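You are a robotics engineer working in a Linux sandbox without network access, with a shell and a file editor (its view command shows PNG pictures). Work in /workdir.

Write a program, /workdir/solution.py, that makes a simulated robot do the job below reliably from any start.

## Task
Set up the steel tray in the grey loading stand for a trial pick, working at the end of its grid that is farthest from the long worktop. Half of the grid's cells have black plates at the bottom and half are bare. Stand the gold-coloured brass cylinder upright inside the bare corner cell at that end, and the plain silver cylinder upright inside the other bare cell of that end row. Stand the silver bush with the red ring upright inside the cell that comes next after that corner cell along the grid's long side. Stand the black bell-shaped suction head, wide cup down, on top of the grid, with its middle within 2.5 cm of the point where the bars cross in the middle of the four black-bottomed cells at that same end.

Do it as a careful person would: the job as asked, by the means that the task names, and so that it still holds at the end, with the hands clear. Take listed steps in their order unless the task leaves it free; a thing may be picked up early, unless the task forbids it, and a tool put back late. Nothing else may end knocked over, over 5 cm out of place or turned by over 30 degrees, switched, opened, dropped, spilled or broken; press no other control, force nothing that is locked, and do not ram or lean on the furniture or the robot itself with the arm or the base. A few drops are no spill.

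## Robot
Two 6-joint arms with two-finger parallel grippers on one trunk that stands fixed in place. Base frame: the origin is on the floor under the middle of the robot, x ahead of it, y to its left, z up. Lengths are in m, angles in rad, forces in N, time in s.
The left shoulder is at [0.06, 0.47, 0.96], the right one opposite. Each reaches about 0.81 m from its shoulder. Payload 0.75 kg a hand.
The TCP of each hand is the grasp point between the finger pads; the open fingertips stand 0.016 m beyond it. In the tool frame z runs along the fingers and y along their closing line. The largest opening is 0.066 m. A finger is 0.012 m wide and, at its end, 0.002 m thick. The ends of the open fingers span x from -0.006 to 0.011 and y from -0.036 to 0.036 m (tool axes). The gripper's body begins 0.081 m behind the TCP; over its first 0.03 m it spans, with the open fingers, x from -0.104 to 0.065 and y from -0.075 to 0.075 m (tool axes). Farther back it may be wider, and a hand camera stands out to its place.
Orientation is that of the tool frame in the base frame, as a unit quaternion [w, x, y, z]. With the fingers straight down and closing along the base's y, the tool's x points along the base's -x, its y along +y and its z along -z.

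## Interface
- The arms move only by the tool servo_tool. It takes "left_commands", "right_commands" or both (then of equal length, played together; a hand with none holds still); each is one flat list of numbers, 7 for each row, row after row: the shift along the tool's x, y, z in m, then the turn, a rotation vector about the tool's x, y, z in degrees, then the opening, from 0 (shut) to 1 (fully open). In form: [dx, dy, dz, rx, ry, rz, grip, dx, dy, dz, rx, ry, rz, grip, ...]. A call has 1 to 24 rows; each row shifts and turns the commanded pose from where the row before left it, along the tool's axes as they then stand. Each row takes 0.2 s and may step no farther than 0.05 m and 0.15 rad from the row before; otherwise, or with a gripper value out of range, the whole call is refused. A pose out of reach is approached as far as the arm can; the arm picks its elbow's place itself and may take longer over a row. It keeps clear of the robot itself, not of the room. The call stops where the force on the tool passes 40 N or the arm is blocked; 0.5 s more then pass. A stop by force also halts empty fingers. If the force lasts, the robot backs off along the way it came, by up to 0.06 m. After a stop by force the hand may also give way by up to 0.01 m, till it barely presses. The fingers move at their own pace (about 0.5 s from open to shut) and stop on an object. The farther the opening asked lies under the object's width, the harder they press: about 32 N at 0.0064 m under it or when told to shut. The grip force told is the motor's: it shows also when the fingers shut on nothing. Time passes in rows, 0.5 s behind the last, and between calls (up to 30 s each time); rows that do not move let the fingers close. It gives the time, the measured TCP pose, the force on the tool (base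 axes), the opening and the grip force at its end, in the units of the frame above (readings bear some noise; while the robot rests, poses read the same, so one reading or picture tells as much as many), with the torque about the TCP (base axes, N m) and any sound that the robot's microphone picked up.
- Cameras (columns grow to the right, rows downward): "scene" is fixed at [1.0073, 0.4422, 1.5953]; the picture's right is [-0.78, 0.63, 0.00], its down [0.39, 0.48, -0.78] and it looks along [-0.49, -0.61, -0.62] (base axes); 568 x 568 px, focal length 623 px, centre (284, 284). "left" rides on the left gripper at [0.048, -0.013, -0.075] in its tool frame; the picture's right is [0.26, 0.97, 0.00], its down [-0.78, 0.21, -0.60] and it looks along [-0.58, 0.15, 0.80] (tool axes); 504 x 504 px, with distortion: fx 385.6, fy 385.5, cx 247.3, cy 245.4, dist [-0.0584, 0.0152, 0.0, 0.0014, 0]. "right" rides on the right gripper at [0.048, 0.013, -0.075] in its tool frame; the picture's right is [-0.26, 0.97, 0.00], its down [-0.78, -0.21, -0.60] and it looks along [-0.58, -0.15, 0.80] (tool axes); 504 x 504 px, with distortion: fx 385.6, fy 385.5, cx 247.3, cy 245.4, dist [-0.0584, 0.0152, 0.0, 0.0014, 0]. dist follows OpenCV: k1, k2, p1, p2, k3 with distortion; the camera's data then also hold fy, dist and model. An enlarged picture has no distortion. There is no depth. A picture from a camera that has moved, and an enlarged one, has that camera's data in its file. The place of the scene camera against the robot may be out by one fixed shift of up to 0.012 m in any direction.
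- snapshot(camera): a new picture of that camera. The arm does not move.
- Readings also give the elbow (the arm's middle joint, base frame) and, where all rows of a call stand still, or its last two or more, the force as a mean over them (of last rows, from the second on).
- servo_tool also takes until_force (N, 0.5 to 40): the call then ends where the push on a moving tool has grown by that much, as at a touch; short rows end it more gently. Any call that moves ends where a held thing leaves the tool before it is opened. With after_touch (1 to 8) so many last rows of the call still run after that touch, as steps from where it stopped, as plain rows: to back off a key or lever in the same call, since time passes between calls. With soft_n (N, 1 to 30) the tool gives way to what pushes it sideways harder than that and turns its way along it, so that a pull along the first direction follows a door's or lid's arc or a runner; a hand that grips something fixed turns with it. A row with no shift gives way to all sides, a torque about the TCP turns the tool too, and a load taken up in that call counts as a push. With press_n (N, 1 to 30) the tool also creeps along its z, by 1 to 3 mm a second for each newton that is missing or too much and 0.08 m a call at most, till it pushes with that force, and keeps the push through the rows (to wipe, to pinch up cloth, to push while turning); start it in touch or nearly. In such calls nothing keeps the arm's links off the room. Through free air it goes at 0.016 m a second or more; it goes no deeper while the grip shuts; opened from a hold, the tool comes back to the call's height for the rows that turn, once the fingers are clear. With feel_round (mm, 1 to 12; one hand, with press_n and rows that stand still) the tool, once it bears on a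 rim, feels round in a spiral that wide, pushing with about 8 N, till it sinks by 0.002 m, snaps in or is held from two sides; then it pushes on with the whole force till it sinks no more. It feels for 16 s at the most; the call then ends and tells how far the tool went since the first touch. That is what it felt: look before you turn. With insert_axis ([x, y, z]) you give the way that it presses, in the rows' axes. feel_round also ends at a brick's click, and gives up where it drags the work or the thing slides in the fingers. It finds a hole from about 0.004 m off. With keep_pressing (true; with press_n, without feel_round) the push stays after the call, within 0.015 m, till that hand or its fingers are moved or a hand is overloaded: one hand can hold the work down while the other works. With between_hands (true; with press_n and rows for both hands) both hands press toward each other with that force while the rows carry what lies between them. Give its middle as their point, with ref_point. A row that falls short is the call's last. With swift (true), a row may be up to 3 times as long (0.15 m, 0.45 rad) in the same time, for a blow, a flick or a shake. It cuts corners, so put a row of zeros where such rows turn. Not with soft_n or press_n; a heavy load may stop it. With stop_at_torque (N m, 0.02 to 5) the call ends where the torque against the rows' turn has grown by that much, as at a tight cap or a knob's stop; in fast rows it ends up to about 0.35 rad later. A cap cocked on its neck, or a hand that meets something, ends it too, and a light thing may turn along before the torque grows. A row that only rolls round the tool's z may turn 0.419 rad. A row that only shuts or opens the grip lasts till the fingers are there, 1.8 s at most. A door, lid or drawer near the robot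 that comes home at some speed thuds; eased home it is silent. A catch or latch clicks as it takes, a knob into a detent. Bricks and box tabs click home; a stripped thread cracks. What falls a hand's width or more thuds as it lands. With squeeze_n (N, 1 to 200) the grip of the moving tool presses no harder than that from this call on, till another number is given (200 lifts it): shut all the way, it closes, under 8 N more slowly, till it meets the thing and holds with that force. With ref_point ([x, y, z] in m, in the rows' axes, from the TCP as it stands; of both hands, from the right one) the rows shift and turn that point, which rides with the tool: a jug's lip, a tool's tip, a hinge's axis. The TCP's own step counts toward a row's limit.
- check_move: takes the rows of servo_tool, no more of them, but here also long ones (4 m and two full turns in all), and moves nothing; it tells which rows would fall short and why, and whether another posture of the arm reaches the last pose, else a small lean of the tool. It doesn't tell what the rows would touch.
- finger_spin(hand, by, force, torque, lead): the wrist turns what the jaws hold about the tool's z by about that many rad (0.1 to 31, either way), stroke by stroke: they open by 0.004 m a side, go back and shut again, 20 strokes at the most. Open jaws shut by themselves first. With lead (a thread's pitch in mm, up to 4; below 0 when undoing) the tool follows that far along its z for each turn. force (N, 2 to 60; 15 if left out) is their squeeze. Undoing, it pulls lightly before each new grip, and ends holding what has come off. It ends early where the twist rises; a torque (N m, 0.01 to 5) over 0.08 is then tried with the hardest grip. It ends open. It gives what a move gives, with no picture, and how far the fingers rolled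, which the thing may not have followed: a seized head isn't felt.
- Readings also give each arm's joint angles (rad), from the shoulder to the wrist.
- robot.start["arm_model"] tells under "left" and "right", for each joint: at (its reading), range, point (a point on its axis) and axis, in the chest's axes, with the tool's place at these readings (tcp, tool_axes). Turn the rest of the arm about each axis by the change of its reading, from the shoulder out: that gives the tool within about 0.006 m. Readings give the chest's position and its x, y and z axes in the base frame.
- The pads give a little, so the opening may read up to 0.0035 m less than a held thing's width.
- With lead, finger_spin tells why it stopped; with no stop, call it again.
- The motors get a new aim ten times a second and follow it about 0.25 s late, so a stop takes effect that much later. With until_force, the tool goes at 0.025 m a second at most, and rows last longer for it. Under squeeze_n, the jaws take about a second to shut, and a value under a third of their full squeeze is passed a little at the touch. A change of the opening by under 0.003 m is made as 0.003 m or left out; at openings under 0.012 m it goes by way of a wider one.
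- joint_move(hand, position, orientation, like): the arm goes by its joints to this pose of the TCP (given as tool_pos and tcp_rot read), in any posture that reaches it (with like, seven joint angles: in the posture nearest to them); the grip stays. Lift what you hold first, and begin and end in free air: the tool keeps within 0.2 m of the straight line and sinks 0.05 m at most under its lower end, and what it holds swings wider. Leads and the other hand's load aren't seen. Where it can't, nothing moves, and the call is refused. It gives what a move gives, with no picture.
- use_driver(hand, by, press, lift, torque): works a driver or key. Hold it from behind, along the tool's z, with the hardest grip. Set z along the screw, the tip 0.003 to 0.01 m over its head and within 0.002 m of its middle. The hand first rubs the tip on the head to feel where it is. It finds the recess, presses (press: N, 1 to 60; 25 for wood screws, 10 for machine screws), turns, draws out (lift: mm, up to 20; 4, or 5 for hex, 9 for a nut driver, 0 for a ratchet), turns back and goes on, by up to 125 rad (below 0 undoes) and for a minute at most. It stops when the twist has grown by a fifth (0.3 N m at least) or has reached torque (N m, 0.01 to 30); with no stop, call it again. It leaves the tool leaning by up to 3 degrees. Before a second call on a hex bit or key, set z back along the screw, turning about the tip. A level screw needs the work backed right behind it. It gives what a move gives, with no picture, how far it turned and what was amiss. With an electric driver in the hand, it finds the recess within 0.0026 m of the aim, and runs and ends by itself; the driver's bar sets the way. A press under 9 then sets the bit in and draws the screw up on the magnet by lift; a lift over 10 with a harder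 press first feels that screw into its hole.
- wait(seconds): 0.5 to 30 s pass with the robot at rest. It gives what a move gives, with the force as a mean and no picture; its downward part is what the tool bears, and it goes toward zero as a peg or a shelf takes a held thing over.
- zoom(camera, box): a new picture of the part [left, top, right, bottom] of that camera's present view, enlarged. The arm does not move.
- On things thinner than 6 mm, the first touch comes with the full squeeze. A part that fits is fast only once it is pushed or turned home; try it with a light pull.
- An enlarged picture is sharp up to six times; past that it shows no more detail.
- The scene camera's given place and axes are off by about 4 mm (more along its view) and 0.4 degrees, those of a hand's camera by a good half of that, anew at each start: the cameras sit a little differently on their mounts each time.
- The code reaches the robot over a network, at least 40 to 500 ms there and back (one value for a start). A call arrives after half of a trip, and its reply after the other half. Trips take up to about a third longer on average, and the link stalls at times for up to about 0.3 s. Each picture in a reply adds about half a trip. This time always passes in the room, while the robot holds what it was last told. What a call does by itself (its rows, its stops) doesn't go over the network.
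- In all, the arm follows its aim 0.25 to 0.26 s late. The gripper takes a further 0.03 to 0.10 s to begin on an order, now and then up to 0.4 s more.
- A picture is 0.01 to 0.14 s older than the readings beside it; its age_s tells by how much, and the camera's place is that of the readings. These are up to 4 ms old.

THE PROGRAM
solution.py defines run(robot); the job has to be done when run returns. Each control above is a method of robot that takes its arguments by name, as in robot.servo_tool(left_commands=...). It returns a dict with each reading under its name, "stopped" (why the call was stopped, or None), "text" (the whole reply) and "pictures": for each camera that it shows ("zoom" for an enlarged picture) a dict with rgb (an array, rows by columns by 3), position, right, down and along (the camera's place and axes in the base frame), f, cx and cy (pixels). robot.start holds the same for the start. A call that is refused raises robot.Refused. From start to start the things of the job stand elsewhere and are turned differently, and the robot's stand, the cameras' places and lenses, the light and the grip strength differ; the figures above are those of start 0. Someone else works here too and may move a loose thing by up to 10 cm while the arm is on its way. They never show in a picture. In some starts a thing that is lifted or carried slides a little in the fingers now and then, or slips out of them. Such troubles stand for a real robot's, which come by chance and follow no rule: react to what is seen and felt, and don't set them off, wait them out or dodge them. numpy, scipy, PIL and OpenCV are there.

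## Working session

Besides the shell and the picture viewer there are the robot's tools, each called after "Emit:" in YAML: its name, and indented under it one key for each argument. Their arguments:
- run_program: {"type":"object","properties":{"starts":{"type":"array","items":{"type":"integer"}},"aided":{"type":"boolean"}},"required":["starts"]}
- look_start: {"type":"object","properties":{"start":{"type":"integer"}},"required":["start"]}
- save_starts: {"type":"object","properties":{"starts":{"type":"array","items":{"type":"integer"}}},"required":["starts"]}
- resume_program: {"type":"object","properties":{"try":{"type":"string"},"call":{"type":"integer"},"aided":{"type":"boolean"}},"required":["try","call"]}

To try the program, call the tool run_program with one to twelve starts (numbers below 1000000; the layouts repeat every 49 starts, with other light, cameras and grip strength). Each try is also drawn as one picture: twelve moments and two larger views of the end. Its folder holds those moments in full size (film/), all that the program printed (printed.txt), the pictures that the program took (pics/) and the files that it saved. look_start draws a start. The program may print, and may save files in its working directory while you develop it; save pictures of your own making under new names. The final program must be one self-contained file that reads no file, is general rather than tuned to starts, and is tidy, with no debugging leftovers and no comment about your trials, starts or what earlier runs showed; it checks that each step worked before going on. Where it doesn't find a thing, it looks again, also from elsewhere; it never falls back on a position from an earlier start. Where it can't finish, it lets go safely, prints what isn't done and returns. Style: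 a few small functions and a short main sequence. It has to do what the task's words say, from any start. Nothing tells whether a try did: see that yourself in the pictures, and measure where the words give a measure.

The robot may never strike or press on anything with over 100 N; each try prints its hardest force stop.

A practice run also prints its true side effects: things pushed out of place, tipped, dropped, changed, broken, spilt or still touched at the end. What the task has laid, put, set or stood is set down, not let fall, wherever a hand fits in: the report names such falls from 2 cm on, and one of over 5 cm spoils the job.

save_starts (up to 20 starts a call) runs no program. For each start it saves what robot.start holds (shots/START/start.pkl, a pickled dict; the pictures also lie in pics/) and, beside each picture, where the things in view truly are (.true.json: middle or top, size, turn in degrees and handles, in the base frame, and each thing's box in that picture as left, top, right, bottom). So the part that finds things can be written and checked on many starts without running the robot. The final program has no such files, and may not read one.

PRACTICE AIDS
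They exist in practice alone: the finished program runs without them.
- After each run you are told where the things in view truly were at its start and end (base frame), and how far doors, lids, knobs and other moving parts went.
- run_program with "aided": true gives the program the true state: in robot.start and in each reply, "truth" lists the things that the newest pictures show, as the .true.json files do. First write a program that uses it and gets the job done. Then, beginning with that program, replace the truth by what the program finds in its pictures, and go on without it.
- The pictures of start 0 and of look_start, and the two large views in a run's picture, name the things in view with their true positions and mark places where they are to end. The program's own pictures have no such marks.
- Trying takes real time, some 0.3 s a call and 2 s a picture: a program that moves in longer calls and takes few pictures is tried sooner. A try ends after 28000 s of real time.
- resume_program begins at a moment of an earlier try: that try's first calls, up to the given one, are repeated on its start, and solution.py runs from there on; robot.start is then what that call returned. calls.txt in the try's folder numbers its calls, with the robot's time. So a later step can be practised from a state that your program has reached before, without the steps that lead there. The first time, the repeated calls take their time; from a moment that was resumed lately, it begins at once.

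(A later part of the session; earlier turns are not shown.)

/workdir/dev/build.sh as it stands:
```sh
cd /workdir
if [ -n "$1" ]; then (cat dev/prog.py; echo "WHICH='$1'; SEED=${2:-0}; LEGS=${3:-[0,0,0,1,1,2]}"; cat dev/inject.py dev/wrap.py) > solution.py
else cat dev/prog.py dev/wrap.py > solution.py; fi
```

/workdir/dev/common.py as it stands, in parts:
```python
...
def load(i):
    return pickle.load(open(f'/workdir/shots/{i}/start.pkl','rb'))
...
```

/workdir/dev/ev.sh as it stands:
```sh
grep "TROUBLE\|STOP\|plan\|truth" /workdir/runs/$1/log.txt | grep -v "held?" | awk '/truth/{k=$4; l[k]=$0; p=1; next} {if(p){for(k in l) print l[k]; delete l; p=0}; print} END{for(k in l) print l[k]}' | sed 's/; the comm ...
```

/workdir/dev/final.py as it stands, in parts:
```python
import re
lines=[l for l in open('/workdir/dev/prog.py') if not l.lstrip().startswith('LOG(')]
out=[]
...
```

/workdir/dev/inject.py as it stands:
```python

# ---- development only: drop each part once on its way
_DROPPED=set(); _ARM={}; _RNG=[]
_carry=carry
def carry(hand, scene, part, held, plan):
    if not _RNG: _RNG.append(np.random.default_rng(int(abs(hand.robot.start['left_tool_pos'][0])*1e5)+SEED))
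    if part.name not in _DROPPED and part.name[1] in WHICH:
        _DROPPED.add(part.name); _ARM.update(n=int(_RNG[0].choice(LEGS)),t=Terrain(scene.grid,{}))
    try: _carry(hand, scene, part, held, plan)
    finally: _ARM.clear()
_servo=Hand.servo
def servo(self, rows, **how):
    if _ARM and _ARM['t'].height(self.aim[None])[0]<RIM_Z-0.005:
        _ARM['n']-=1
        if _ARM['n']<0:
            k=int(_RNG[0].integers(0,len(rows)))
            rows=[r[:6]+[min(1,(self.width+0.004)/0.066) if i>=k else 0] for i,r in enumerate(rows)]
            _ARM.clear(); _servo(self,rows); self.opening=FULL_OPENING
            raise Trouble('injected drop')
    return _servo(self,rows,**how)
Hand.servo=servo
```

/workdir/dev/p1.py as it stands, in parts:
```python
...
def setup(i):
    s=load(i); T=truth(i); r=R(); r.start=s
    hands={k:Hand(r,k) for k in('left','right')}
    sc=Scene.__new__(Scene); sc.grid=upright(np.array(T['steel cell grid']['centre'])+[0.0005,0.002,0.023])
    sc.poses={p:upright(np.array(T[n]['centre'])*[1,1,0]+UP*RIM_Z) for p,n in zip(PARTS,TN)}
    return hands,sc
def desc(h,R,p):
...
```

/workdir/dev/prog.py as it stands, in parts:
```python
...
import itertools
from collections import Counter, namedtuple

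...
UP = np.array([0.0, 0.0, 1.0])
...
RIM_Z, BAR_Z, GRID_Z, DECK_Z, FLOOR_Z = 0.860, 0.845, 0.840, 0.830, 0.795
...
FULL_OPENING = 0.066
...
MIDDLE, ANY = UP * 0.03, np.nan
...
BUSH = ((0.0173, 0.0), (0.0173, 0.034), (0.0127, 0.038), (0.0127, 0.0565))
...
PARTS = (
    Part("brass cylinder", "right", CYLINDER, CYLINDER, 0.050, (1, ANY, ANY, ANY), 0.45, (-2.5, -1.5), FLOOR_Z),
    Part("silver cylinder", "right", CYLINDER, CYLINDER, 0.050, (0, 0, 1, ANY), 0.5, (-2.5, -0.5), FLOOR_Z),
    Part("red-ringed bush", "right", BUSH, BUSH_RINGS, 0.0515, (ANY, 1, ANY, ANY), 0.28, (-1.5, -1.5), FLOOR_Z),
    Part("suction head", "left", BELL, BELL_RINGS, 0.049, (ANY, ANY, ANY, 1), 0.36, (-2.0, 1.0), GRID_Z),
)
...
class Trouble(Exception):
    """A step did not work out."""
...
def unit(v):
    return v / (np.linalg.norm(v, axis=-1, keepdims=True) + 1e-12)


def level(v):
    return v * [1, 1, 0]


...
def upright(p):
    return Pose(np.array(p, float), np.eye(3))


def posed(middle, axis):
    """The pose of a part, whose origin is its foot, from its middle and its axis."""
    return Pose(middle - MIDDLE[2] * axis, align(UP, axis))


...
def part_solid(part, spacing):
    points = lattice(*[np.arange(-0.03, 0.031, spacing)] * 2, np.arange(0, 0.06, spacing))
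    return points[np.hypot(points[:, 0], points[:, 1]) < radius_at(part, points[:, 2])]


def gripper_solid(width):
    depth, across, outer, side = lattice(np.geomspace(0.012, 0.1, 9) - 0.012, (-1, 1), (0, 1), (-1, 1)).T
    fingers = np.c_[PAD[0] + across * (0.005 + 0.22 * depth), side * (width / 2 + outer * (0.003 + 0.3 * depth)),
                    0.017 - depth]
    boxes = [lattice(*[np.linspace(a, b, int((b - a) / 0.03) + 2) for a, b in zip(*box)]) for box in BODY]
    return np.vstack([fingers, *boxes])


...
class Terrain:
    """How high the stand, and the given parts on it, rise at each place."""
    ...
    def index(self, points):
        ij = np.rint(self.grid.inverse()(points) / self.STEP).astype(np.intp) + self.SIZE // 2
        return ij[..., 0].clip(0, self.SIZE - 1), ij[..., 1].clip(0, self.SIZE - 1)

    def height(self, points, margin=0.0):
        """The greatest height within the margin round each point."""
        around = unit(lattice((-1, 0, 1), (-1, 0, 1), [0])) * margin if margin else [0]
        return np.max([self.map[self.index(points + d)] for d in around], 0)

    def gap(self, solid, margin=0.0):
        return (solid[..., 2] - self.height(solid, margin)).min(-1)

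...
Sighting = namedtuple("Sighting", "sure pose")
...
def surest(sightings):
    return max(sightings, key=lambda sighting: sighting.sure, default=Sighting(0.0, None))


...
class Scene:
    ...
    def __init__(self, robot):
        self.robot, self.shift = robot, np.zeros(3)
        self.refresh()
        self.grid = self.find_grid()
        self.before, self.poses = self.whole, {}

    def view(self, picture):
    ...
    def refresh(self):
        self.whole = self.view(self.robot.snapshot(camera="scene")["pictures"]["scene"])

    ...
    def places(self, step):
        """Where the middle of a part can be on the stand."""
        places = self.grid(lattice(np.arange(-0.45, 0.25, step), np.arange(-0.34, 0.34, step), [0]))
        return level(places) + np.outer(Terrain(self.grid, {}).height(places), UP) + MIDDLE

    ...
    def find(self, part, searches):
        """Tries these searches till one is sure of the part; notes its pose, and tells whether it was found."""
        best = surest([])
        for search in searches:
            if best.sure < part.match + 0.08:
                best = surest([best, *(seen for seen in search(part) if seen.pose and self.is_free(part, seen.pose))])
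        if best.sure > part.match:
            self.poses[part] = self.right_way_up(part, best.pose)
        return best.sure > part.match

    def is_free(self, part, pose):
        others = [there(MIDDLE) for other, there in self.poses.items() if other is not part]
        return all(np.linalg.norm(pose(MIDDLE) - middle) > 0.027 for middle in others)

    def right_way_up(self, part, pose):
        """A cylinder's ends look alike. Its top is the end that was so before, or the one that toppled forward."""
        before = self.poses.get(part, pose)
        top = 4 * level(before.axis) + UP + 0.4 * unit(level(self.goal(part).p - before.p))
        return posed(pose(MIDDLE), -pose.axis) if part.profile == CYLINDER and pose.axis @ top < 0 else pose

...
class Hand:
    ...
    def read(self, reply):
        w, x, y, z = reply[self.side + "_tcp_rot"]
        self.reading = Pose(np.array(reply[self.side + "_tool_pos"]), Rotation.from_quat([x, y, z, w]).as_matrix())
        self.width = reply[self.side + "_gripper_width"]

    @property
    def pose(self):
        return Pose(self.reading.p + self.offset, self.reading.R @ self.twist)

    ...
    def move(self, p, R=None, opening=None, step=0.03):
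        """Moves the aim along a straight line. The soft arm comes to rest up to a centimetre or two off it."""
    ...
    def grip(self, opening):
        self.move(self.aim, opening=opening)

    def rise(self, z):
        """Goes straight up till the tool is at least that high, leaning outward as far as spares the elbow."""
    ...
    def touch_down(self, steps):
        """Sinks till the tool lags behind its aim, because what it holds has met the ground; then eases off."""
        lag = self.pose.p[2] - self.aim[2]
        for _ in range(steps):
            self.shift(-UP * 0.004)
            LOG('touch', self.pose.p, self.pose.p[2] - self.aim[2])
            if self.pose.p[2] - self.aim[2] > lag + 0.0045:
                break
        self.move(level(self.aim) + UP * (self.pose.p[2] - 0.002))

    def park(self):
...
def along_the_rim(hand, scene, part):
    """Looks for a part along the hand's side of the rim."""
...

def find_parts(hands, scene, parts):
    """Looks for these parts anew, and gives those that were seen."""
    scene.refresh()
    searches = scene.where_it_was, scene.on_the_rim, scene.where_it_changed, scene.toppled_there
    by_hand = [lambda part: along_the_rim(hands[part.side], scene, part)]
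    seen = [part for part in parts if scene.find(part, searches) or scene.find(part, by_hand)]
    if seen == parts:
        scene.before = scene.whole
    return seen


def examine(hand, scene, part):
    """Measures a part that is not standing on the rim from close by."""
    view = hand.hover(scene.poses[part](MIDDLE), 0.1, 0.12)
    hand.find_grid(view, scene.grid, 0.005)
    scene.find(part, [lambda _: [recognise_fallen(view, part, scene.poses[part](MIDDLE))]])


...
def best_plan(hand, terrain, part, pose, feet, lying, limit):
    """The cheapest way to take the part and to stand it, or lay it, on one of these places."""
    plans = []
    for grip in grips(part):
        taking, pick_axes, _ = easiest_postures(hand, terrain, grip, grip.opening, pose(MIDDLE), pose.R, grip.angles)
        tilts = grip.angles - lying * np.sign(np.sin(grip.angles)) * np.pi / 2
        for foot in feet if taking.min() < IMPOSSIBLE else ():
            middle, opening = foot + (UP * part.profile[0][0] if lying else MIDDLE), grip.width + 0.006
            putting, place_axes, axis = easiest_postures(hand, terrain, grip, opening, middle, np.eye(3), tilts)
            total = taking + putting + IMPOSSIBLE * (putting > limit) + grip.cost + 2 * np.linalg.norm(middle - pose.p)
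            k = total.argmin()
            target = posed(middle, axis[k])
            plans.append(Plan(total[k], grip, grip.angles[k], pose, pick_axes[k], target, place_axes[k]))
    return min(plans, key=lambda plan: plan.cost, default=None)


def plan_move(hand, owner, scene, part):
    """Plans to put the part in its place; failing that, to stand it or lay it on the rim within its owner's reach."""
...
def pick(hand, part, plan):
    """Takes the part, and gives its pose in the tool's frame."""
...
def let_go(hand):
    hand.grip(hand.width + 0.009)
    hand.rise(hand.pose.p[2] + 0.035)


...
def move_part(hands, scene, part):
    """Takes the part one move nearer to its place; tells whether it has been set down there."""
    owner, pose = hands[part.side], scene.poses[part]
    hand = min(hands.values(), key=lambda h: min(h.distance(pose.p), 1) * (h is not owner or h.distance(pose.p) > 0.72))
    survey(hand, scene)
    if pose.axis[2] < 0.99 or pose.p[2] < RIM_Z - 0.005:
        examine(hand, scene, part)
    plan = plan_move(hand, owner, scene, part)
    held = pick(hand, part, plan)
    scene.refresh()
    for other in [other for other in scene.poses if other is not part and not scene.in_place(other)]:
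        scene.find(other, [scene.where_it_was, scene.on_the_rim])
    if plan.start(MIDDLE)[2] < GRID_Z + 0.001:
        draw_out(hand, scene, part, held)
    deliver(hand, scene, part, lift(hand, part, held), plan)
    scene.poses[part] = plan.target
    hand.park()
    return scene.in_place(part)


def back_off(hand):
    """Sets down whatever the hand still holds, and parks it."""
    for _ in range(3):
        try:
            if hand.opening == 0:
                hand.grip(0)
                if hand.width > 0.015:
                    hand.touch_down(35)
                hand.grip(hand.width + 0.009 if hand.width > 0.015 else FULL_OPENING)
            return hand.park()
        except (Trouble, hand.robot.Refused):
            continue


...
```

```bash
cd /workdir && grep -n "silver\|TROUBLE\|change\|plan" runs/027_start103/log.txt | cut -c1-150 | head -60; echo; sh dev/ev.sh 027_start104; awk '/plan/{n++} n==3' runs/027_start104/log.txt | cut -c1-150 | head -50
```

```text
3:   4.9 #9 recognise silver cylinder [ 0.669 -0.218  0.89 ] [0.01 0.01 1.  ] 0.5647 1
4:   4.9 #10 recognise silver cylinder [0.557 0.296 0.89 ] [ 0. -0.  1.] 0.2561 1
5:   4.9 #11 recognise silver cylinder [ 0.498 -0.198  0.89 ] [0.02 0.01 1.  ] 0.3295 1
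6:   4.9 #12 recognise silver cylinder [0.612 0.26  0.89 ] [0.   0.05 1.  ] 0.2562 1
11:  29.7 #17 plan 0.641 0.05 24 pick [ 0.3   0.25 -0.92] [-0.71 -0.59 -0.39] to [ 0.53  -0.045  0.795] [-0. -0.  1.] [ 0.31  0.26 -0.91]
17:  45.5 #28 recognise silver cylinder [ 0.669 -0.218  0.89 ] [0.01 0.01 1.  ] 0.532 1
18:  45.5 #29 recognise silver cylinder [ 0.669 -0.218  0.89 ] [0.01 0.01 1.  ] 0.5459 1
19:  45.5 #30 recognise silver cylinder [0.562 0.296 0.89 ] [0.01 0.03 1.  ] 0.2434 0.9948
20:  45.5 #31 recognise silver cylinder [ 0.498 -0.198  0.89 ] [0.02 0.01 1.  ] 0.3354 1
21:  45.5 #32 recognise silver cylinder [ 0.358 -0.261  0.89 ] [ 0.04 -0.05  1.  ] 0.289 1
34:  68.3 #41 TROUBLE (held?) stopped in row 4 (right hand): the held thing left the tool; the commanded pose is now the measured one 0
35:  68.3 #41 TROUBLE stopped in row 4 (right hand): the held thing left the tool; the commanded pose is now the measured one
38:  75.3 #50 recognise silver cylinder [ 0.669 -0.218  0.89 ] [0.01 0.01 1.  ] 0.5368 1
39:  75.3 #51 recognise silver cylinder [ 0.669 -0.218  0.89 ] [0.01 0.01 1.  ] 0.529 1
40:  75.3 #52 recognise silver cylinder [0.558 0.296 0.89 ] [-0. -0.  1.] 0.2543 0.9649
41:  75.3 #53 recognise silver cylinder [ 0.498 -0.199  0.89 ] [0.02 0.02 1.  ] 0.3041 1
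42:  75.3 #54 recognise silver cylinder [0.542 0.261 0.89 ] [-0.01  0.05  1.  ] 0.261 1
43:  75.3 #54 change [ 0.411 -0.206  0.89 ] 0.8636
44:  75.3 #55 recognise silver cylinder [ 0.395 -0.209  0.901] [0.52 0.35 0.78] 0.2183 1
45:  75.3 #55 recognise silver cylinder [ 0.421 -0.226  0.893] [-0.26  0.5   0.82] 0.2782 1
46:  75.3 #55 recognise silver cylinder [ 0.412 -0.173  0.875] [-0.6  0.8  0. ] 0.2874 1
47:  75.3 #55 recognise silver cylinder [ 0.433 -0.228  0.889] [-0.97  0.13  0.2 ] 0.2694 1
48:  75.3 #55 recognise silver cylinder [ 0.395 -0.212  0.903] [0.52 0.43 0.74] 0.2787 1
49:  75.3 #55 recognise silver cylinder [ 0.422 -0.225  0.895] [-0.21  0.51  0.83] 0.2939 1
50:  75.3 #55 recognise silver cylinder [ 0.413 -0.173  0.874] [-0.6  0.8  0. ] 0.2936 1
51:  75.3 #55 recognise silver cylinder [ 0.451 -0.234  0.879] [-0.95  0.16  0.26] 0.2869 1
52:  75.3 #55 change [ 0.341 -0.216  0.89 ] 0.8343
53:  75.3 #56 recognise silver cylinder [ 0.346 -0.21   0.884] [0.51 0.4  0.76] 0.6361 0.3825
54:  75.3 #56 recognise silver cylinder [ 0.316 -0.199  0.897] [0.58 0.31 0.75] 0.4282 1
55:  75.3 #56 recognise silver cylinder [ 0.337 -0.217  0.897] [-0.78 -0.62 -0.05] 0.6982 0
56:  75.3 #56 recognise silver cylinder [ 0.318 -0.206  0.9  ] [0.36 0.81 0.46] 0.3069 0.6723
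57:  75.3 #56 recognise silver cylinder [ 0.347 -0.21   0.886] [0.52 0.4  0.75] 0.5851 0.2058
58:  75.3 #56 recognise silver cylinder [ 0.316 -0.199  0.897] [0.58 0.32 0.75] 0.4748 1
59:  75.3 #56 recognise silver cylinder [ 0.339 -0.215  0.901] [-0.78 -0.62 -0.06] 0.7137 0
60:  75.3 #56 recognise silver cylinder [ 0.318 -0.207  0.899] [0.36 0.81 0.46] 0.3082 0.6708
61:  75.3 #56 change [ 0.301 -0.246  0.89 ] 0.4644
62:  75.3 #57 recognise silver cylinder [ 0.307 -0.241  0.885] [0.61 0.48 0.64] 0.3859 0.9085
63:  75.3 #57 recognise silver cylinder [ 0.294 -0.25   0.899] [-0.8  -0.6  -0.08] 0.3345 1
64:  75.3 #57 recognise silver cylinder [ 0.291 -0.253  0.897] [0.79 0.61 0.01] 0.3476 1
65:  75.3 #57 recognise silver cylinder [ 0.298 -0.21   0.874] [0.58 0.36 0.73] 0.4853 1
66:  75.3 #57 recognise silver cylinder [ 0.31  -0.24   0.883] [0.54 0.45 0.71] 0.4111 0.2564
67:  75.3 #57 recognise silver cylinder [ 0.322 -0.229  0.877] [-0.79 -0.61 -0.04] 0.6017 0
68:  75.3 #57 recognise silver cylinder [ 0.319 -0.231  0.874] [0.79 0.61 0.03] 0.6054 0
69:  75.3 #57 recognise silver cylinder [ 0.3   -0.212  0.876] [0.57 0.38 0.73] 0.436 1
70:  75.3 #58 recognise silver cylinder [ 0.669 -0.218  0.89 ] [0.01 0.01 1.  ] 0.5509 1
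71:  75.3 #58 recognise silver cylinder [ 0.663 -0.227  0.898] [0.34 0.48 0.81] 0.563 1
72:  75.3 #58 recognise silver cylinder [ 0.676 -0.209  0.883] [0.28 0.47 0.84] 0.3926 0.9125
73:  75.3 #58 recognise silver cylinder [ 0.67  -0.218  0.89 ] [0.01 0.01 1.  ] 0.5486 1
74:  75.3 #58 recognise silver cylinder [ 0.663 -0.226  0.899] [0.34 0.48 0.81] 0.4581 1
75:  75.3 #58 recognise silver cylinder [ 0.662 -0.23   0.904] [0.33 0.46 0.82] 0.4378 1
78:  75.3 #60 plan 0.7554 0.05 24 pick [ 0.3   0.24 -0.92] [-0.71 -0.6  -0.38] to [ 0.53  -0.045  0.795] [-0. -0.  1.] [ 0.31  0.26 -0.91]
84: 130.1 #71 recognise silver cylinder [ 0.663 -0.227  0.898] [0.33 0.48 0.81] 0.4773 1
85: 130.1 #72 recognise silver cylinder [ 0.669 -0.218  0.89 ] [0.01 0.01 1.  ] 0.5562 1
86: 130.1 #73 recognise silver cylinder [0.555 0.295 0.89 ] [0.   0.01 1.  ] 0.2668 0.9536
87: 130.1 #74 recognise silver cylinder [ 0.498 -0.198  0.89 ] [0.02 0.01 1.  ] 0.3039 1
88: 130.1 #75 recognise silver cylinder [0.542 0.261 0.89 ] [-0.    0.05  1.  ] 0.2659 1
131: 184.1 #109 recognise silver cylinder [ 0.669 -0.218  0.89 ] [0.01 0.01 1.  ] 0.5479 1
132: 184.1 #110 recognise silver cylinder [ 0.669 -0.218  0.89 ] [0.01 0.01 1.  ] 0.5473 1
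133: 184.1 #111 recognise silver cylinder [0.554 0.295 0.89 ] [0.   0.02 1.  ] 0.2795 0.9852
134: 184.1 #112 recognise silver cylinder [ 0.498 -0.198  0.89 ] [0.01 0.01 1.  ] 0.3027 1

 25.8 #14 plan 0.59 0.05 24 pick [ 0.25 0.31 -0.92] [-0.59 -0.7 -0.4 ] to [ 0.529 -0.043 0.795] [-0. -0. 1.] [ 0.31 0.26 -0.91]
 84.1 #54 truth brass bla [0.535, -0.043, 0.825] 1
 97.3 #68 plan 1.037 0.05 38 pick [ 0.53 0.31 -0.79] [-0.68 -0.4 -0.61] to [0.529 0.022 0.795] [-0. -0. 1.] [ 0.4 0.47 -0.79]
 146.4 #96 truth aluminium [0.531, 0.02, 0.825] 1
 162.8 #113 plan 1.077 0.0515 38 pick [ 0.57 0.21 -0.79] [-0.74 -0.27 -0.61] to [ 0.596 -0.043 0.795] [ 0. -0. 1.] [ 0.47 0.4 -0.79]
 224.9 #150 truth red-ringe [0.612, -0.033, 0.824] 0
 215.5 #145 truth brass bla [0.533, -0.044, 0.825] 0
 235.7 #159 plan 0.736 0.049 26 pick [ 0.42 -0.15 -0.89] [-0.84 0.31 -0.45] to [0.562 0.12 0.84 ] [ 0. -0. 1.] [ 0.38 -0.22 -0.9 ]
 276.2 #183 truth suction h [0.565, 0.115, 0.87] 1
 162.8 #113 plan 1.077 0.0515 38 pick [ 0.57  0.21 -0.79] [-0.74 -0.27 -0.61] to [ 0.596 -0.043  0.795] [ 0. -0.  1.] [ 0.47  0.4  -0.79]
 174.3 #116 sight red-ringed bush [-1.4  0.7  3.1] [ 1.4 -2.3  0. ] 0.5747
 176.8 #118 sight red-ringed bush [-0.4 -0.   0.2] [ 0.  -0.1 -0. ] 0.5543
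 182.1 #121 miss [-1.6  0.3  1.8]
 183.9 #123 sight red-ringed bush [-0.  -0.6  0.1] [-1.   2.7  0. ] 0.4844
 183.9 #123 held [-1.1  0.5 -1.7] 0.025
 183.9 #125 recognise suction head [0.417 0.325 0.89 ] [-0.01 -0.    1.  ] 0.6412 0.8765
 188.8 #125    truth red-ringe [0.61, -0.244, 0.892] 2
 190.1 #126    truth red-ringe [0.61, -0.244, 0.9] 2
 191.1 #127    truth red-ringe [0.61, -0.244, 0.907] 2
 191.1 #129 sight red-ringed bush [ 0.5  0.1 -0.1] [-0.1 -0.1  0. ] 0.5394
 194.1 #129    truth red-ringe [0.582, -0.213, 0.913] 4
 194.1 #130 carry [5.4 0.9 7.2] [ 0.576 -0.211  0.937] -0.02672
 195.8 #130    truth red-ringe [0.569, -0.173, 0.912] 2
 195.8 #131 carry [-2.7 -2.3  5.3] [ 0.569 -0.168  0.937] -0.004712
 197.2 #131    truth red-ringe [0.568, -0.129, 0.901] 2
 197.2 #132 carry [-0.9 -1.6 -6.2] [ 0.566 -0.125  0.937] -0.01092
 198.6 #132    truth red-ringe [0.575, -0.087, 0.889] 3
 198.6 #133 carry [ 0.8 -0.6 -2.9] [ 0.572 -0.083  0.921] -0.01292
 200.0 #133    truth red-ringe [0.599, -0.045, 0.883] 2
 200.0 #134 carry [-0.   0.4 -4.2] [ 0.596 -0.044  0.917] -0.01421
 200.0 #135 inhand [-0.  -0.6  0.9] [ 0.   0.1 -0. ] 0.5324
 200.0 #135 grid [ 1.1  0.6 -0.9] [0.2 0.  0.1] 0.5307 363
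 200.0 #135 lean [ 2.  -0.4 -0. ]
 203.0 #135    truth red-ringe [0.6, -0.044, 0.879] 1
 203.0 #136 down [ 2.6  1.1 56.4] 0.053 -0.01071
 204.3 #136    truth red-ringe [0.599, -0.046, 0.866] 2
 204.3 #137 down [ 1.1 -0.4 42.9] 0.041 -0.008802
 205.5 #137    truth red-ringe [0.597, -0.045, 0.853] 2
 205.5 #138 down [-0.6  0.6 30.5] 0.029 -0.00729
 206.8 #138    truth red-ringe [0.597, -0.045, 0.84] 2
 206.8 #139 down [-1.1  0.4 17. ] 0.017 -0.007278
 208.0 #139    truth red-ringe [0.597, -0.045, 0.829] 2
 208.0 #140 down [-0.6  0.8  5.9] 0.005 -0.006367
 209.0 #140    truth red-ringe [0.597, -0.045, 0.824] 2
 209.0 #141 touch [ 0.595 -0.042  0.853] -0.006967
 210.0 #142 touch [ 0.596 -0.041  0.853] -0.003167
 211.1 #143 touch [ 0.596 -0.041  0.853] 0.0008332
 215.5 #145    truth red-ringe [0.594, -0.048, 0.825] 2
 215.5 #145    truth brass bla [0.533, -0.044, 0.825] 0
 216.9 #146    truth red-ringe [0.597, -0.046, 0.855] 2
 218.8 #147    truth red-ringe [0.604, -0.04, 0.919] 4
 220.3 #148    truth red-ringe [0.605, -0.04, 0.945] 4
 221.3 #149    truth red-ringe [0.605, -0.04, 0.949] 4
 224.9 #150    truth red-ringe [0.612, -0.033, 0.824] 0
 224.9 #153 recognise brass cylinder [ 0.53  -0.038  0.825] [ 0.01 -0.07  1.  ] 0.7751 1
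 224.9 #154 recognise silver cylinder [0.53  0.028 0.825] [-0.   -0.02  1.  ] 0.8618 1
 224.9 #155 recognise red-ringed bush [ 0.609 -0.029  0.825] [0.01 0.03 1.  ] 0.5573 1
 224.9 #156 recognise suction head [0.417 0.325 0.89 ] [-0.01  0.    1.  ] 0.6452 0.8978
 235.7 #159 fingers [-1.3 -0.1 -0.5] 0.4752
```

```bash
cd /workdir && awk '$1>184 && $1<300' runs/027_start103/log.txt | grep "silver\|TROUBLE\|change\|plan" | awk '!/recognise/ || $(NF-1)*$NF>0.45' | cut -c1-150 | head -50; python - <<'E'
import pickle,numpy as np
L=pickle.load(open('/workdir/runs/027_start104/log.pkl','rb'))
for i in range(139,152):
    n,k,r,T=L[i]
    rows=np.reshape(k.get('right_commands',[0]*7),(-1,7))
    print(i,n,len(rows),rows.sum(0)[:6].round(4),rows[-1,6].round(3),r['time'],r['right_tool_pos'],r['right_gripper_width'],r['right_grip_force'],r['right_contact_force'],T['red-ringed short bush']['centre'])
E
```

```text
 184.1 #109 recognise silver cylinder [ 0.669 -0.218  0.89 ] [0.01 0.01 1.  ] 0.5479 1
 184.1 #110 recognise silver cylinder [ 0.669 -0.218  0.89 ] [0.01 0.01 1.  ] 0.5473 1
 184.1 #113 change [ 0.522 -0.047  0.825] 0.8511
 184.1 #114 recognise silver cylinder [0.517 0.003 0.808] [-0.89  0.01  0.47] 0.6945 1
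 184.1 #114 recognise silver cylinder [0.517 0.003 0.808] [-0.89  0.01  0.46] 0.6984 1
 184.1 #114 change [ 0.341 -0.216  0.89 ] 0.8404
 184.1 #115 recognise silver cylinder [ 0.316 -0.199  0.897] [0.58 0.33 0.75] 0.4684 1
 184.1 #115 change [ 0.562 -0.027  0.87 ] 0.7484
 184.1 #116 change [ 0.301 -0.246  0.89 ] 0.4657
 227.6 #122 TROUBLE the fingers cannot get at it
 239.4 #128 recognise silver cylinder [0.517 0.003 0.808] [-0.89  0.01  0.46] 0.7093 1
 250.1 #133 recognise silver cylinder [0.533 0.009 0.825] [-0.96 -0.17  0.22] 0.4748 1
 250.1 #133 recognise silver cylinder [0.535 0.011 0.823] [-0.96 -0.17  0.22] 0.4763 1
 250.1 #133 TROUBLE the fingers cannot get at it
 261.5 #139 recognise silver cylinder [0.517 0.003 0.808] [-0.89  0.01  0.46] 0.7051 1
 272.8 #144 recognise silver cylinder [0.532 0.011 0.823] [ 1. -0. -0.] 0.4788 1
 272.8 #144 recognise silver cylinder [0.532 0.011 0.823] [ 1.    0.01 -0.01] 0.4876 1
 272.8 #144 TROUBLE the fingers cannot get at it
 284.2 #150 recognise silver cylinder [0.517 0.003 0.808] [-0.89  0.01  0.46] 0.6971 1
 294.8 #155 recognise silver cylinder [0.54  0.012 0.821] [-0.91 -0.26  0.34] 0.5176 1
 294.8 #155 TROUBLE the fingers cannot get at it
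139 servo_tool 2 [ 0.0076 -0.0004  0.0093  0.      0.      0.    ] 0.0 208.0 [0.5904, -0.0399, 0.8631] 0.025 22.6 [3.2, 3.4, 4.6] [0.597, -0.045, 0.829]
140 servo_tool 1 [0.0027 0.0002 0.003  0.     0.     0.    ] 0.0 209.0 [0.5906, -0.0397, 0.8585] 0.025 23.2 [2.9, 2.7, 4.9] [0.597, -0.045, 0.824]
141 servo_tool 1 [0.0027 0.0002 0.003  0.     0.     0.    ] 0.0 210.0 [0.5916, -0.0391, 0.8583] 0.025 22.5 [6.6, 6.7, 7.4] [0.598, -0.044, 0.824]
142 servo_tool 1 [0.0027 0.0002 0.003  0.     0.     0.    ] 0.0 211.1 [0.5921, -0.0387, 0.8583] 0.025 23.0 [4.2, 4.1, 8.6] [0.599, -0.043, 0.824]
143 servo_tool 1 [0.0008 0.0001 0.0009 0.     0.     0.    ] 0.0 212.1 [0.5922, -0.0387, 0.8581] 0.025 23.0 [-6.7, -5.4, 8.6] [0.599, -0.043, 0.824]
144 servo_tool 1 [0. 0. 0. 0. 0. 0.] 0.515 213.9 [0.5919, -0.0395, 0.8512] 0.034 21.9 [4.9, 5.9, 6.4] [0.6, -0.043, 0.824]
145 servo_tool 4 [-0.0295 -0.0024 -0.0297 -0.     -0.      0.    ] 0.515 215.5 [0.5872, -0.0442, 0.8524] 0.034 22.4 [-3.9, -3.1, -10.4] [0.594, -0.048, 0.825]
146 servo_tool 3 [-0.0226 -0.0019 -0.025   0.      0.      0.    ] 0.515 216.9 [0.5896, -0.0422, 0.8825] 0.034 22.2 [-1.5, -0.7, -10.0] [0.597, -0.046, 0.855]
147 servo_tool 5 [-4.1100e-02 -3.3000e-03 -3.9000e-02  3.9260e-01 -5.9865e+00  9.1000e-02] 0.515 218.8 [0.5949, -0.0372, 0.946] 0.034 22.3 [22.3, 18.2, -3.3] [0.604, -0.04, 0.919]
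148 servo_tool 3 [-0.0229 -0.0018 -0.0205  0.      0.      0.    ] 0.515 220.3 [0.5958, -0.0368, 0.9723] 0.034 21.6 [-2.2, -1.5, -11.5] [0.605, -0.04, 0.945]
149 servo_tool 1 [-0.0033 -0.0003 -0.003   0.      0.      0.    ] 0.515 221.3 [0.5957, -0.0366, 0.9769] 0.034 22.1 [-2.0, -2.9, -10.3] [0.605, -0.04, 0.949]
150 servo_tool 13 [ 0.3626 -0.1802 -0.2919 11.6678 34.666  23.8367] 1.0 224.9 [0.2695, -0.4199, 1.0741] 0.066 0.0 [10.5, 5.0, 7.3] [0.612, -0.033, 0.824]Traceback (most recent call last):
  File "<stdin>", line 6, in <module>
KeyError: 'time'
```

```bash
cd /workdir && cat > dev/st1.py <<'E'
import glob,pickle,re,sys,numpy as np,collections
N={'brass cylinder':'brass blank','silver cylinder':'aluminium blank','red-ringed bush':'red-ringed short bush','suction head':'suction head'}
D=collections.defaultdict(list); rel=[]
for d in sorted(glob.glob('/workdir/runs/0*')):
    n=int(d.split('/')[-1][:3])
    if n<int(sys.argv[1]): continue
    try: L=pickle.load(open(d+'/log.pkl','rb'))
    except Exception: continue
    if 'steel cell grid' not in L[-1][3]: continue
    for l in open(d+'/log.txt'):
        m=re.match(r'\s*[\d.]+ #(\d+) recognise (.*?) \[(.*?)\] \[(.*?)\] (\S+) (\S+)',l)
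        if not m: continue
        k=int(m[1]); T=L[k-1][3].get(N[m[2]]); 
        if not T: continue
        p=np.array(m[3].split(),float); ax=np.array(m[4].split(),float); sure=float(m[5])*float(m[6])
        e=np.linalg.norm(p-T['centre']); cam='hand' if L[k-1][0]=='snapshot' and L[k-1][1]['camera']!='scene' else 'scene'
        kind='rim' if ax[2]>.99 and abs(p[2]-.89)<.002 else 'upright' if ax[2]>.99 else 'fallen'
        tilt=np.degrees(np.arccos(min(abs(ax[2]),1))); tt=T.get('tilt',0) or 0
        if e<.02 and abs(tilt-min(tt,180-tt))<20: D[m[2],cam,kind,'true'].append((sure,d[-14:],k))
        elif e>.04: D[m[2],cam,kind,'false'].append((sure,d[-14:],k))
    for i in range(1,len(L)):
        if L[i][0]=='servo_tool' and L[i-1][0]=='servo_tool':
            for s in('left','right'):
                a,b=L[i-1][1].get(s+'_commands'),L[i][1].get(s+'_commands')
                if a and b and a[-1]==0 and b[-1]>0 and L[i-1][2][s+'_gripper_width']>.015:
                    rel.append((L[i-1][2][s+'_gripper_width'],L[i][2][s+'_gripper_width'],L[i][2][s+'_grip_force'],1000*(L[i][2][s+'_tool_pos'][2]-L[i-1][2][s+'_tool_pos'][2])))
for k in sorted(D):
    v=sorted(D[k]); s=np.array([x[0] for x in v])
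    if k[3]=='true': print(k,len(s),np.percentile(s,[0,2,10,50]).round(2),v[0][1:])
    else: print(k,len(s),np.percentile(s,[50,90,98,99.7,100]).round(2),v[-1][1:])
rel=np.array(rel)
for lo,hi in((.02,.029),(.029,.04),(.04,.07)):
    r=rel[(rel[:,0]>lo)&(rel[:,0]<=hi)]; print(len(r),'force',np.percentile(r[:,2],[0,50,90,95,100]),'sink',np.percentile(r[:,3],[0,10,50,90,100]).round(1))
E
python dev/st1.py 21
```

```text
('brass cylinder', 'hand', 'fallen', 'true') 35 [0.42 0.54 0.71 0.75] ('uns/025_start3', 58)
('brass cylinder', 'hand', 'upright', 'true') 6 [0.63 0.63 0.63 0.64] ('ns/021_start19', 72)
('brass cylinder', 'scene', 'fallen', 'false') 187 [0.   0.39 0.53 0.61 0.62] ('ns/024_start26', 85)
('brass cylinder', 'scene', 'fallen', 'true') 61 [0.22 0.26 0.49 0.77] ('ns/024_start26', 89)
('brass cylinder', 'scene', 'rim', 'false') 44 [0. 0. 0. 0. 0.] ('uns/025_start3', 45)
('brass cylinder', 'scene', 'rim', 'true') 42 [0.73 0.73 0.78 0.82] ('uns/024_start3', 8)
('brass cylinder', 'scene', 'upright', 'true') 197 [0.68 0.7  0.75 0.81] ('ns/025_start35', 176)
('red-ringed bush', 'hand', 'fallen', 'true') 10 [0.   0.   0.   0.49] ('uns/024_start5', 213)
('red-ringed bush', 'hand', 'rim', 'false') 64 [0. 0. 0. 0. 0.] ('uns/024_start3', 442)
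('red-ringed bush', 'hand', 'upright', 'false') 31 [0. 0. 0. 0. 0.] ('uns/024_start3', 436)
('red-ringed bush', 'hand', 'upright', 'true') 2 [0.26 0.26 0.26 0.26] ('uns/024_start5', 213)
('red-ringed bush', 'scene', 'fallen', 'false') 695 [0.   0.   0.   0.27 0.35] ('ns/024_start47', 291)
('red-ringed bush', 'scene', 'fallen', 'true') 7 [0.   0.05 0.27 0.59] ('ns/021_start19', 68)
('red-ringed bush', 'scene', 'rim', 'false') 98 [0. 0. 0. 0. 0.] ('uns/025_start5', 157)
('red-ringed bush', 'scene', 'rim', 'true') 236 [0.   0.   0.39 0.49] ('ns/021_start19', 86)
('red-ringed bush', 'scene', 'upright', 'false') 3 [0.   0.36 0.44 0.45 0.45] ('uns/024_start5', 205)
('red-ringed bush', 'scene', 'upright', 'true') 102 [0.   0.44 0.46 0.51] ('ns/021_start19', 85)
('silver cylinder', 'hand', 'fallen', 'false') 90 [0.19 0.4  0.53 0.56 0.56] ('ns/024_start47', 239)
('silver cylinder', 'hand', 'fallen', 'true') 47 [0.32 0.36 0.41 0.69] ('ns/024_start47', 217)
('silver cylinder', 'hand', 'upright', 'true') 2 [0.56 0.57 0.57 0.57] ('uns/024_start5', 132)
('silver cylinder', 'scene', 'fallen', 'false') 192 [0.33 0.52 0.76 0.76 0.76] ('s/027_start103', 210)
('silver cylinder', 'scene', 'fallen', 'true') 26 [0.54 0.63 0.76 0.77] ('ns/024_start26', 247)
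('silver cylinder', 'scene', 'rim', 'false') 87 [0.26 0.32 0.34 0.42 0.45] ('uns/024_start5', 120)
('silver cylinder', 'scene', 'rim', 'true') 145 [0.53 0.54 0.63 0.7 ] ('s/027_start103', 51)
('silver cylinder', 'scene', 'upright', 'true') 121 [0.61 0.65 0.71 0.79] ('ns/022_start19', 261)
('suction head', 'hand', 'fallen', 'true') 11 [0.27 0.28 0.3  0.41] ('uns/024_start5', 305)
('suction head', 'hand', 'rim', 'false') 34 [0.12 0.15 0.18 0.18 0.19] ('ns/024_start26', 423)
('suction head', 'hand', 'upright', 'false') 9 [0.   0.16 0.17 0.18 0.18] ('ns/024_start26', 450)
('suction head', 'hand', 'upright', 'true') 2 [0.67 0.67 0.68 0.69] ('ns/023_start47', 211)
('suction head', 'scene', 'fallen', 'false') 181 [0.19 0.37 0.48 0.52 0.52] ('uns/024_start5', 299)
('suction head', 'scene', 'fallen', 'true') 18 [0.44 0.44 0.46 0.59] ('ns/024_start47', 410)
('suction head', 'scene', 'rim', 'false') 23 [0.09 0.18 0.2  0.2  0.2 ] ('uns/024_start5', 293)
('suction head', 'scene', 'rim', 'true') 310 [0.08 0.51 0.53 0.57] ('ns/025_start35', 179)
('suction head', 'scene', 'upright', 'true') 35 [0.53 0.53 0.56 0.6 ] ('ns/021_start31', 169)
38 force [ 0.    0.1   0.13  0.2  21.9 ] sink [-7.2 -3.3 -0.6  0.1  0.9]
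87 force [0.   0.1  0.14 0.2  0.2 ] sink [-9.3 -2.9 -0.2  0.4  9. ]
40 force [0.   0.1  0.11 0.2  0.2 ] sink [-4.8 -1.5 -0.4  0.2  5. ]
```

```bash
cd /workdir/dev && cat > st2.py <<'E'
import glob,pickle,re,sys,numpy as np,collections
import prog; from prog import *
N={'brass cylinder':'brass blank','silver cylinder':'aluminium blank','red-ringed bush':'red-ringed short bush','suction head':'suction head'}
P={p.name:p for p in PARTS}; D=collections.defaultdict(list)
for d in sorted(glob.glob('/workdir/runs/0*')):
    n=int(d.split('/')[-1][:3])
    if n<16: continue
    try: L=pickle.load(open(d+'/log.pkl','rb'))
    except Exception: continue
    if 'steel cell grid' not in L[-1][3]: continue
    Tn=None
    for l in open(d+'/log.txt'):
        m=re.search(r'scene grid \[(.*?)\]',l)
        if m: Tn=Terrain(upright([*np.array(m[1].split(),float)[:2],GRID_Z]),{})
        m=re.match(r'\s*[\d.]+ #(\d+) recognise (.*?) \[(.*?)\] \[(.*?)\] (\S+) (\S+)',l)
        if not m or Tn is None: continue
        k=int(m[1]); T=L[k-1][3].get(N[m[2]]); part=P[m[2]]
        if not T: continue
        p=np.array(m[3].split(),float); ax=unit(np.array(m[4].split(),float)); sure=float(m[5])*float(m[6])
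        if sure<min(part.match,.46) or (ax[2]>.99 and abs(p[2]-.89)<.002): continue
        e=np.linalg.norm(p-T['centre']); cam='hand' if L[k-1][0]=='snapshot' and L[k-1][1]['camera']!='scene' else 'scene'
        s=posed(p,ax)(part_solid(part,.005)); g=s[:,2]-Tn.height(s)
        tilt=np.degrees(np.arccos(min(abs(ax[2]),1))); tt=T.get('tilt',0) or 0
        D[m[2],cam,'true' if e<.02 and abs(tilt-min(tt,180-tt))<20 else 'false' if e>.04 else 'near'].append(((g<-.008).mean(),Tn.gap(s,.006)))
for k in sorted(D):
    v=np.array(D[k]); print(k,len(v),'buried',np.percentile(v[:,0],[10,50,90,98,100]).round(2),'gap',(1000*np.percentile(v[:,1],[50,90,98,100])).round())
E
python st2.py
```

```text
('brass cylinder', 'hand', 'near') 8 buried [0.02 0.07 0.12 0.14 0.14] gap [-18. -11.  -6.  -5.]
('brass cylinder', 'hand', 'true') 44 buried [0.   0.   0.   0.02 0.02] gap [-1.  1.  2.  2.]
('brass cylinder', 'scene', 'false') 12 buried [0. 0. 0. 0. 0.] gap [15. 26. 27. 27.]
('brass cylinder', 'scene', 'near') 62 buried [0.   0.   0.03 0.23 0.32] gap [ 1. 14. 17. 21.]
('brass cylinder', 'scene', 'true') 275 buried [0.   0.   0.   0.   0.04] gap [-0.  7. 13. 14.]
('red-ringed bush', 'hand', 'near') 1 buried [0.13 0.13 0.13 0.13 0.13] gap [-16. -16. -16. -16.]
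('red-ringed bush', 'hand', 'true') 6 buried [0. 0. 0. 0. 0.] gap [-8.  1.  1.  1.]
('red-ringed bush', 'scene', 'false') 2 buried [0.   0.01 0.02 0.02 0.02] gap [-0. 10. 12. 13.]
('red-ringed bush', 'scene', 'near') 11 buried [0.   0.   0.02 0.03 0.03] gap [-5. 20. 27. 28.]
('red-ringed bush', 'scene', 'true') 116 buried [0.   0.   0.   0.01 0.04] gap [-0.  9. 16. 16.]
('silver cylinder', 'hand', 'false') 8 buried [0.   0.03 0.12 0.13 0.13] gap [-33.  -1.  -1.  -1.]
('silver cylinder', 'hand', 'near') 11 buried [0.   0.   0.   0.01 0.01] gap [-10.   4.  20.  23.]
('silver cylinder', 'hand', 'true') 50 buried [0.   0.   0.   0.02 0.02] gap [-15.  -5.  -4.  -3.]
('silver cylinder', 'scene', 'false') 39 buried [0.   0.1  0.28 0.35 0.37] gap [-34.  17.  31.  31.]
('silver cylinder', 'scene', 'near') 33 buried [0.   0.   0.   0.02 0.02] gap [-1. 19. 28. 29.]
('silver cylinder', 'scene', 'true') 170 buried [0.   0.   0.   0.01 0.01] gap [-0. -0.  6. 11.]
('suction head', 'hand', 'false') 7 buried [0.1  0.24 0.42 0.52 0.54] gap [-51. -43. -42. -42.]
('suction head', 'hand', 'near') 14 buried [0.   0.06 0.1  0.13 0.13] gap [-37. -15.  -9.  -8.]
('suction head', 'hand', 'true') 24 buried [0.   0.   0.03 0.08 0.09] gap [-15.   4.   7.   7.]
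('suction head', 'scene', 'false') 52 buried [0.   0.1  0.65 0.72 0.82] gap [-25.  23.  32.  37.]
('suction head', 'scene', 'near') 50 buried [0.   0.   0.11 0.13 0.21] gap [-5.  8. 12. 22.]
('suction head', 'scene', 'true') 76 buried [0.   0.   0.   0.04 0.11] gap [-0.  0.  7. 10.]
```

```bash
cd /workdir && python - <<'E'
s=open('dev/prog.py').read()
def rep(a,b):
    global s
    assert s.count(a)==1,a
    s=s.replace(a,b)
rep("from collections import Counter, namedtuple","from collections import Counter, defaultdict, namedtuple")
rep("(0, 0, 1, ANY), 0.5, (-2.5","(0, 0, 1, ANY), 0.46, (-2.5")
rep('''        self.before, self.poses = self.whole, {}
''','''        self.stand, self.before = Terrain(self.grid, {}), self.whole
        self.poses, self.misses = {}, defaultdict(list)
''')
rep("np.outer(Terrain(self.grid, {}).height(places), UP)","np.outer(self.stand.height(places), UP)")
rep('''                best = surest([best, *(seen for seen in search(part) if seen.pose and self.is_free(part, seen.pose))])
''','''                best = surest([best, *(self.weighed(part, *seen) for seen in search(part) if seen.pose)])
''')
rep(s[s.index("    def is_free("):s.index("    def right_way_up")],'''    def weighed(self, part, sure, pose):
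        """A sighting counts less inside the stand, and not at all in another part or where two picks have missed."""
        def near(other):
            return np.linalg.norm(other(MIDDLE) - pose(MIDDLE)) < 0.027

        solid = pose(part_solid(part, 0.005))
        buried = (solid[:, 2] < self.stand.height(solid) - 0.008).mean()
        taken = any(near(there) for other, there in self.poses.items() if other is not part)
        misses = sum(near(there) and abs(there.axis @ pose.axis) > 0.9 for there in self.misses[part])
        return Sighting(sure * (1 - 2 * buried) * (not taken and misses < 2), pose)

''')
rep(s[s.index("def find_parts("):s.index("def examine(")],'''def find_part(hand, scene, part):
    """Looks for a part where it is likeliest, then all over the stand, then with the hand; tells if it was seen."""
    searches = ((scene.where_it_was, scene.on_the_rim), (scene.where_it_changed, scene.toppled_there),
                (lambda _: along_the_rim(hand, scene, part),))
    if any(scene.find(part, group) for group in searches):
        return True
    return bool(scene.misses.pop(part, None)) and find_part(hand, scene, part)


def find_parts(hands, scene, parts):
    """Looks for these parts anew, and gives those that were seen."""
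    scene.refresh()
    seen = [part for part in parts if find_part(hands[part.side], scene, part)]
    if seen == parts:
        scene.before = scene.whole
    return seen


''')
rep('''    plan = plan_move(hand, owner, scene, part)
    held = pick(hand, part, plan)
''','''    scene.misses[part].append(pose)
    plan = plan_move(hand, owner, scene, part)
    held = pick(hand, part, plan)
    scene.misses[part].clear()
''')
rep('''        self.width = reply[self.side + "_gripper_width"]
''','''        self.width, self.squeezing = reply[self.side + "_gripper_width"], reply[self.side + "_grip_force"] > 5
''')
rep('''        self.move(level(self.aim) + UP * (self.pose.p[2] - 0.002))
''','''        self.move(level(self.aim) + UP * (self.pose.p[2] - lag - 0.002))
''')
rep('''def gripper_solid(width):''','''def loose(width):
    """The opening that frees a part held at that width. Fingers on the bush's neck must clear its body as well."""
    return max(width, 2 * BUSH[0][0]) + 0.009


def gripper_solid(width):''')
rep("grip.width + 0.006\n","loose(grip.width) - 0.003\n")
rep('''    hand.grip(hand.width + 0.009)
    hand.rise(hand.pose.p[2] + 0.035)
''','''    hand.grip(loose(hand.width))
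    for height in hand.pose.p[2] + np.array([0.012, 0.035]):
        hand.rise(height)
        if hand.squeezing:
            raise Trouble("it clings to the fingers")
''')
rep('''            if hand.opening == 0:
                hand.grip(0)
                if hand.width > 0.015:
                    hand.touch_down(35)
                hand.grip(hand.width + 0.009 if hand.width > 0.015 else FULL_OPENING)
''','''            if hand.opening == 0 or hand.squeezing:
                hand.grip(0)
                if hand.width > 0.015:
                    hand.move(level(hand.aim) + UP * hand.pose.p[2], step=0.008)
                    hand.touch_down(35)
                hand.grip(loose(hand.width) if hand.width > 0.015 else FULL_OPENING)
''')
open('dev/prog.py','w').write(s)
E
sed -i 's/^    return hands,sc/    sc.stand=Terrain(sc.grid,{}); sc.misses=defaultdict(list)\n    return hands,sc/' dev/p1.py
python - <<'E'
# grip force while the fingers are open and free, in all earlier logs
import glob,pickle,numpy as np
v=[]
for d in sorted(glob.glob('/workdir/runs/02[1-7]*')):
    try: L=pickle.load(open(d+'/log.pkl','rb'))
    except Exception: continue
    for i,(n,k,r,T) in enumerate(L):
        for s in('left','right'):
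            c=k.get(s+'_commands')
            if c and c[-1]>0 and r[s+'_grip_force']>1: v.append((d[-12:],i,round(c[-1]*.066,3),r[s+'_gripper_width'],r[s+'_grip_force']))
print(len(v)); print(v[:40])
E
(cd dev; python p1.py 0 | awk '{print}' | grep -c "RIM\|NONE\|tight"; python p1.py 1 | grep "RIM\|NONE\|tight")
```

```text
6
[('027_start104', 144, 0.034, 0.034, 21.9), ('027_start104', 145, 0.034, 0.034, 22.4), ('027_start104', 146, 0.034, 0.034, 22.2), ('027_start104', 147, 0.034, 0.034, 22.3), ('027_start104', 148, 0.034, 0.034, 21.6), ('027_start104', 149, 0.034, 0.034, 22.1)]
0
```

```bash
cd /workdir && python - <<'E'
s=open('dev/prog.py').read()
a='''    for height in hand.pose.p[2] + np.array([0.012, 0.035]):
        hand.rise(height)
        if hand.squeezing:
            raise Trouble("it clings to the fingers")
'''
b='''    hand.rise(hand.pose.p[2] + 0.035)
    if hand.squeezing:
        raise Trouble("it clings to the fingers")
'''
assert a in s
open('dev/prog.py','w').write(s.replace(a,b))
E
sh dev/build.sh
```

```text
(no output)
```

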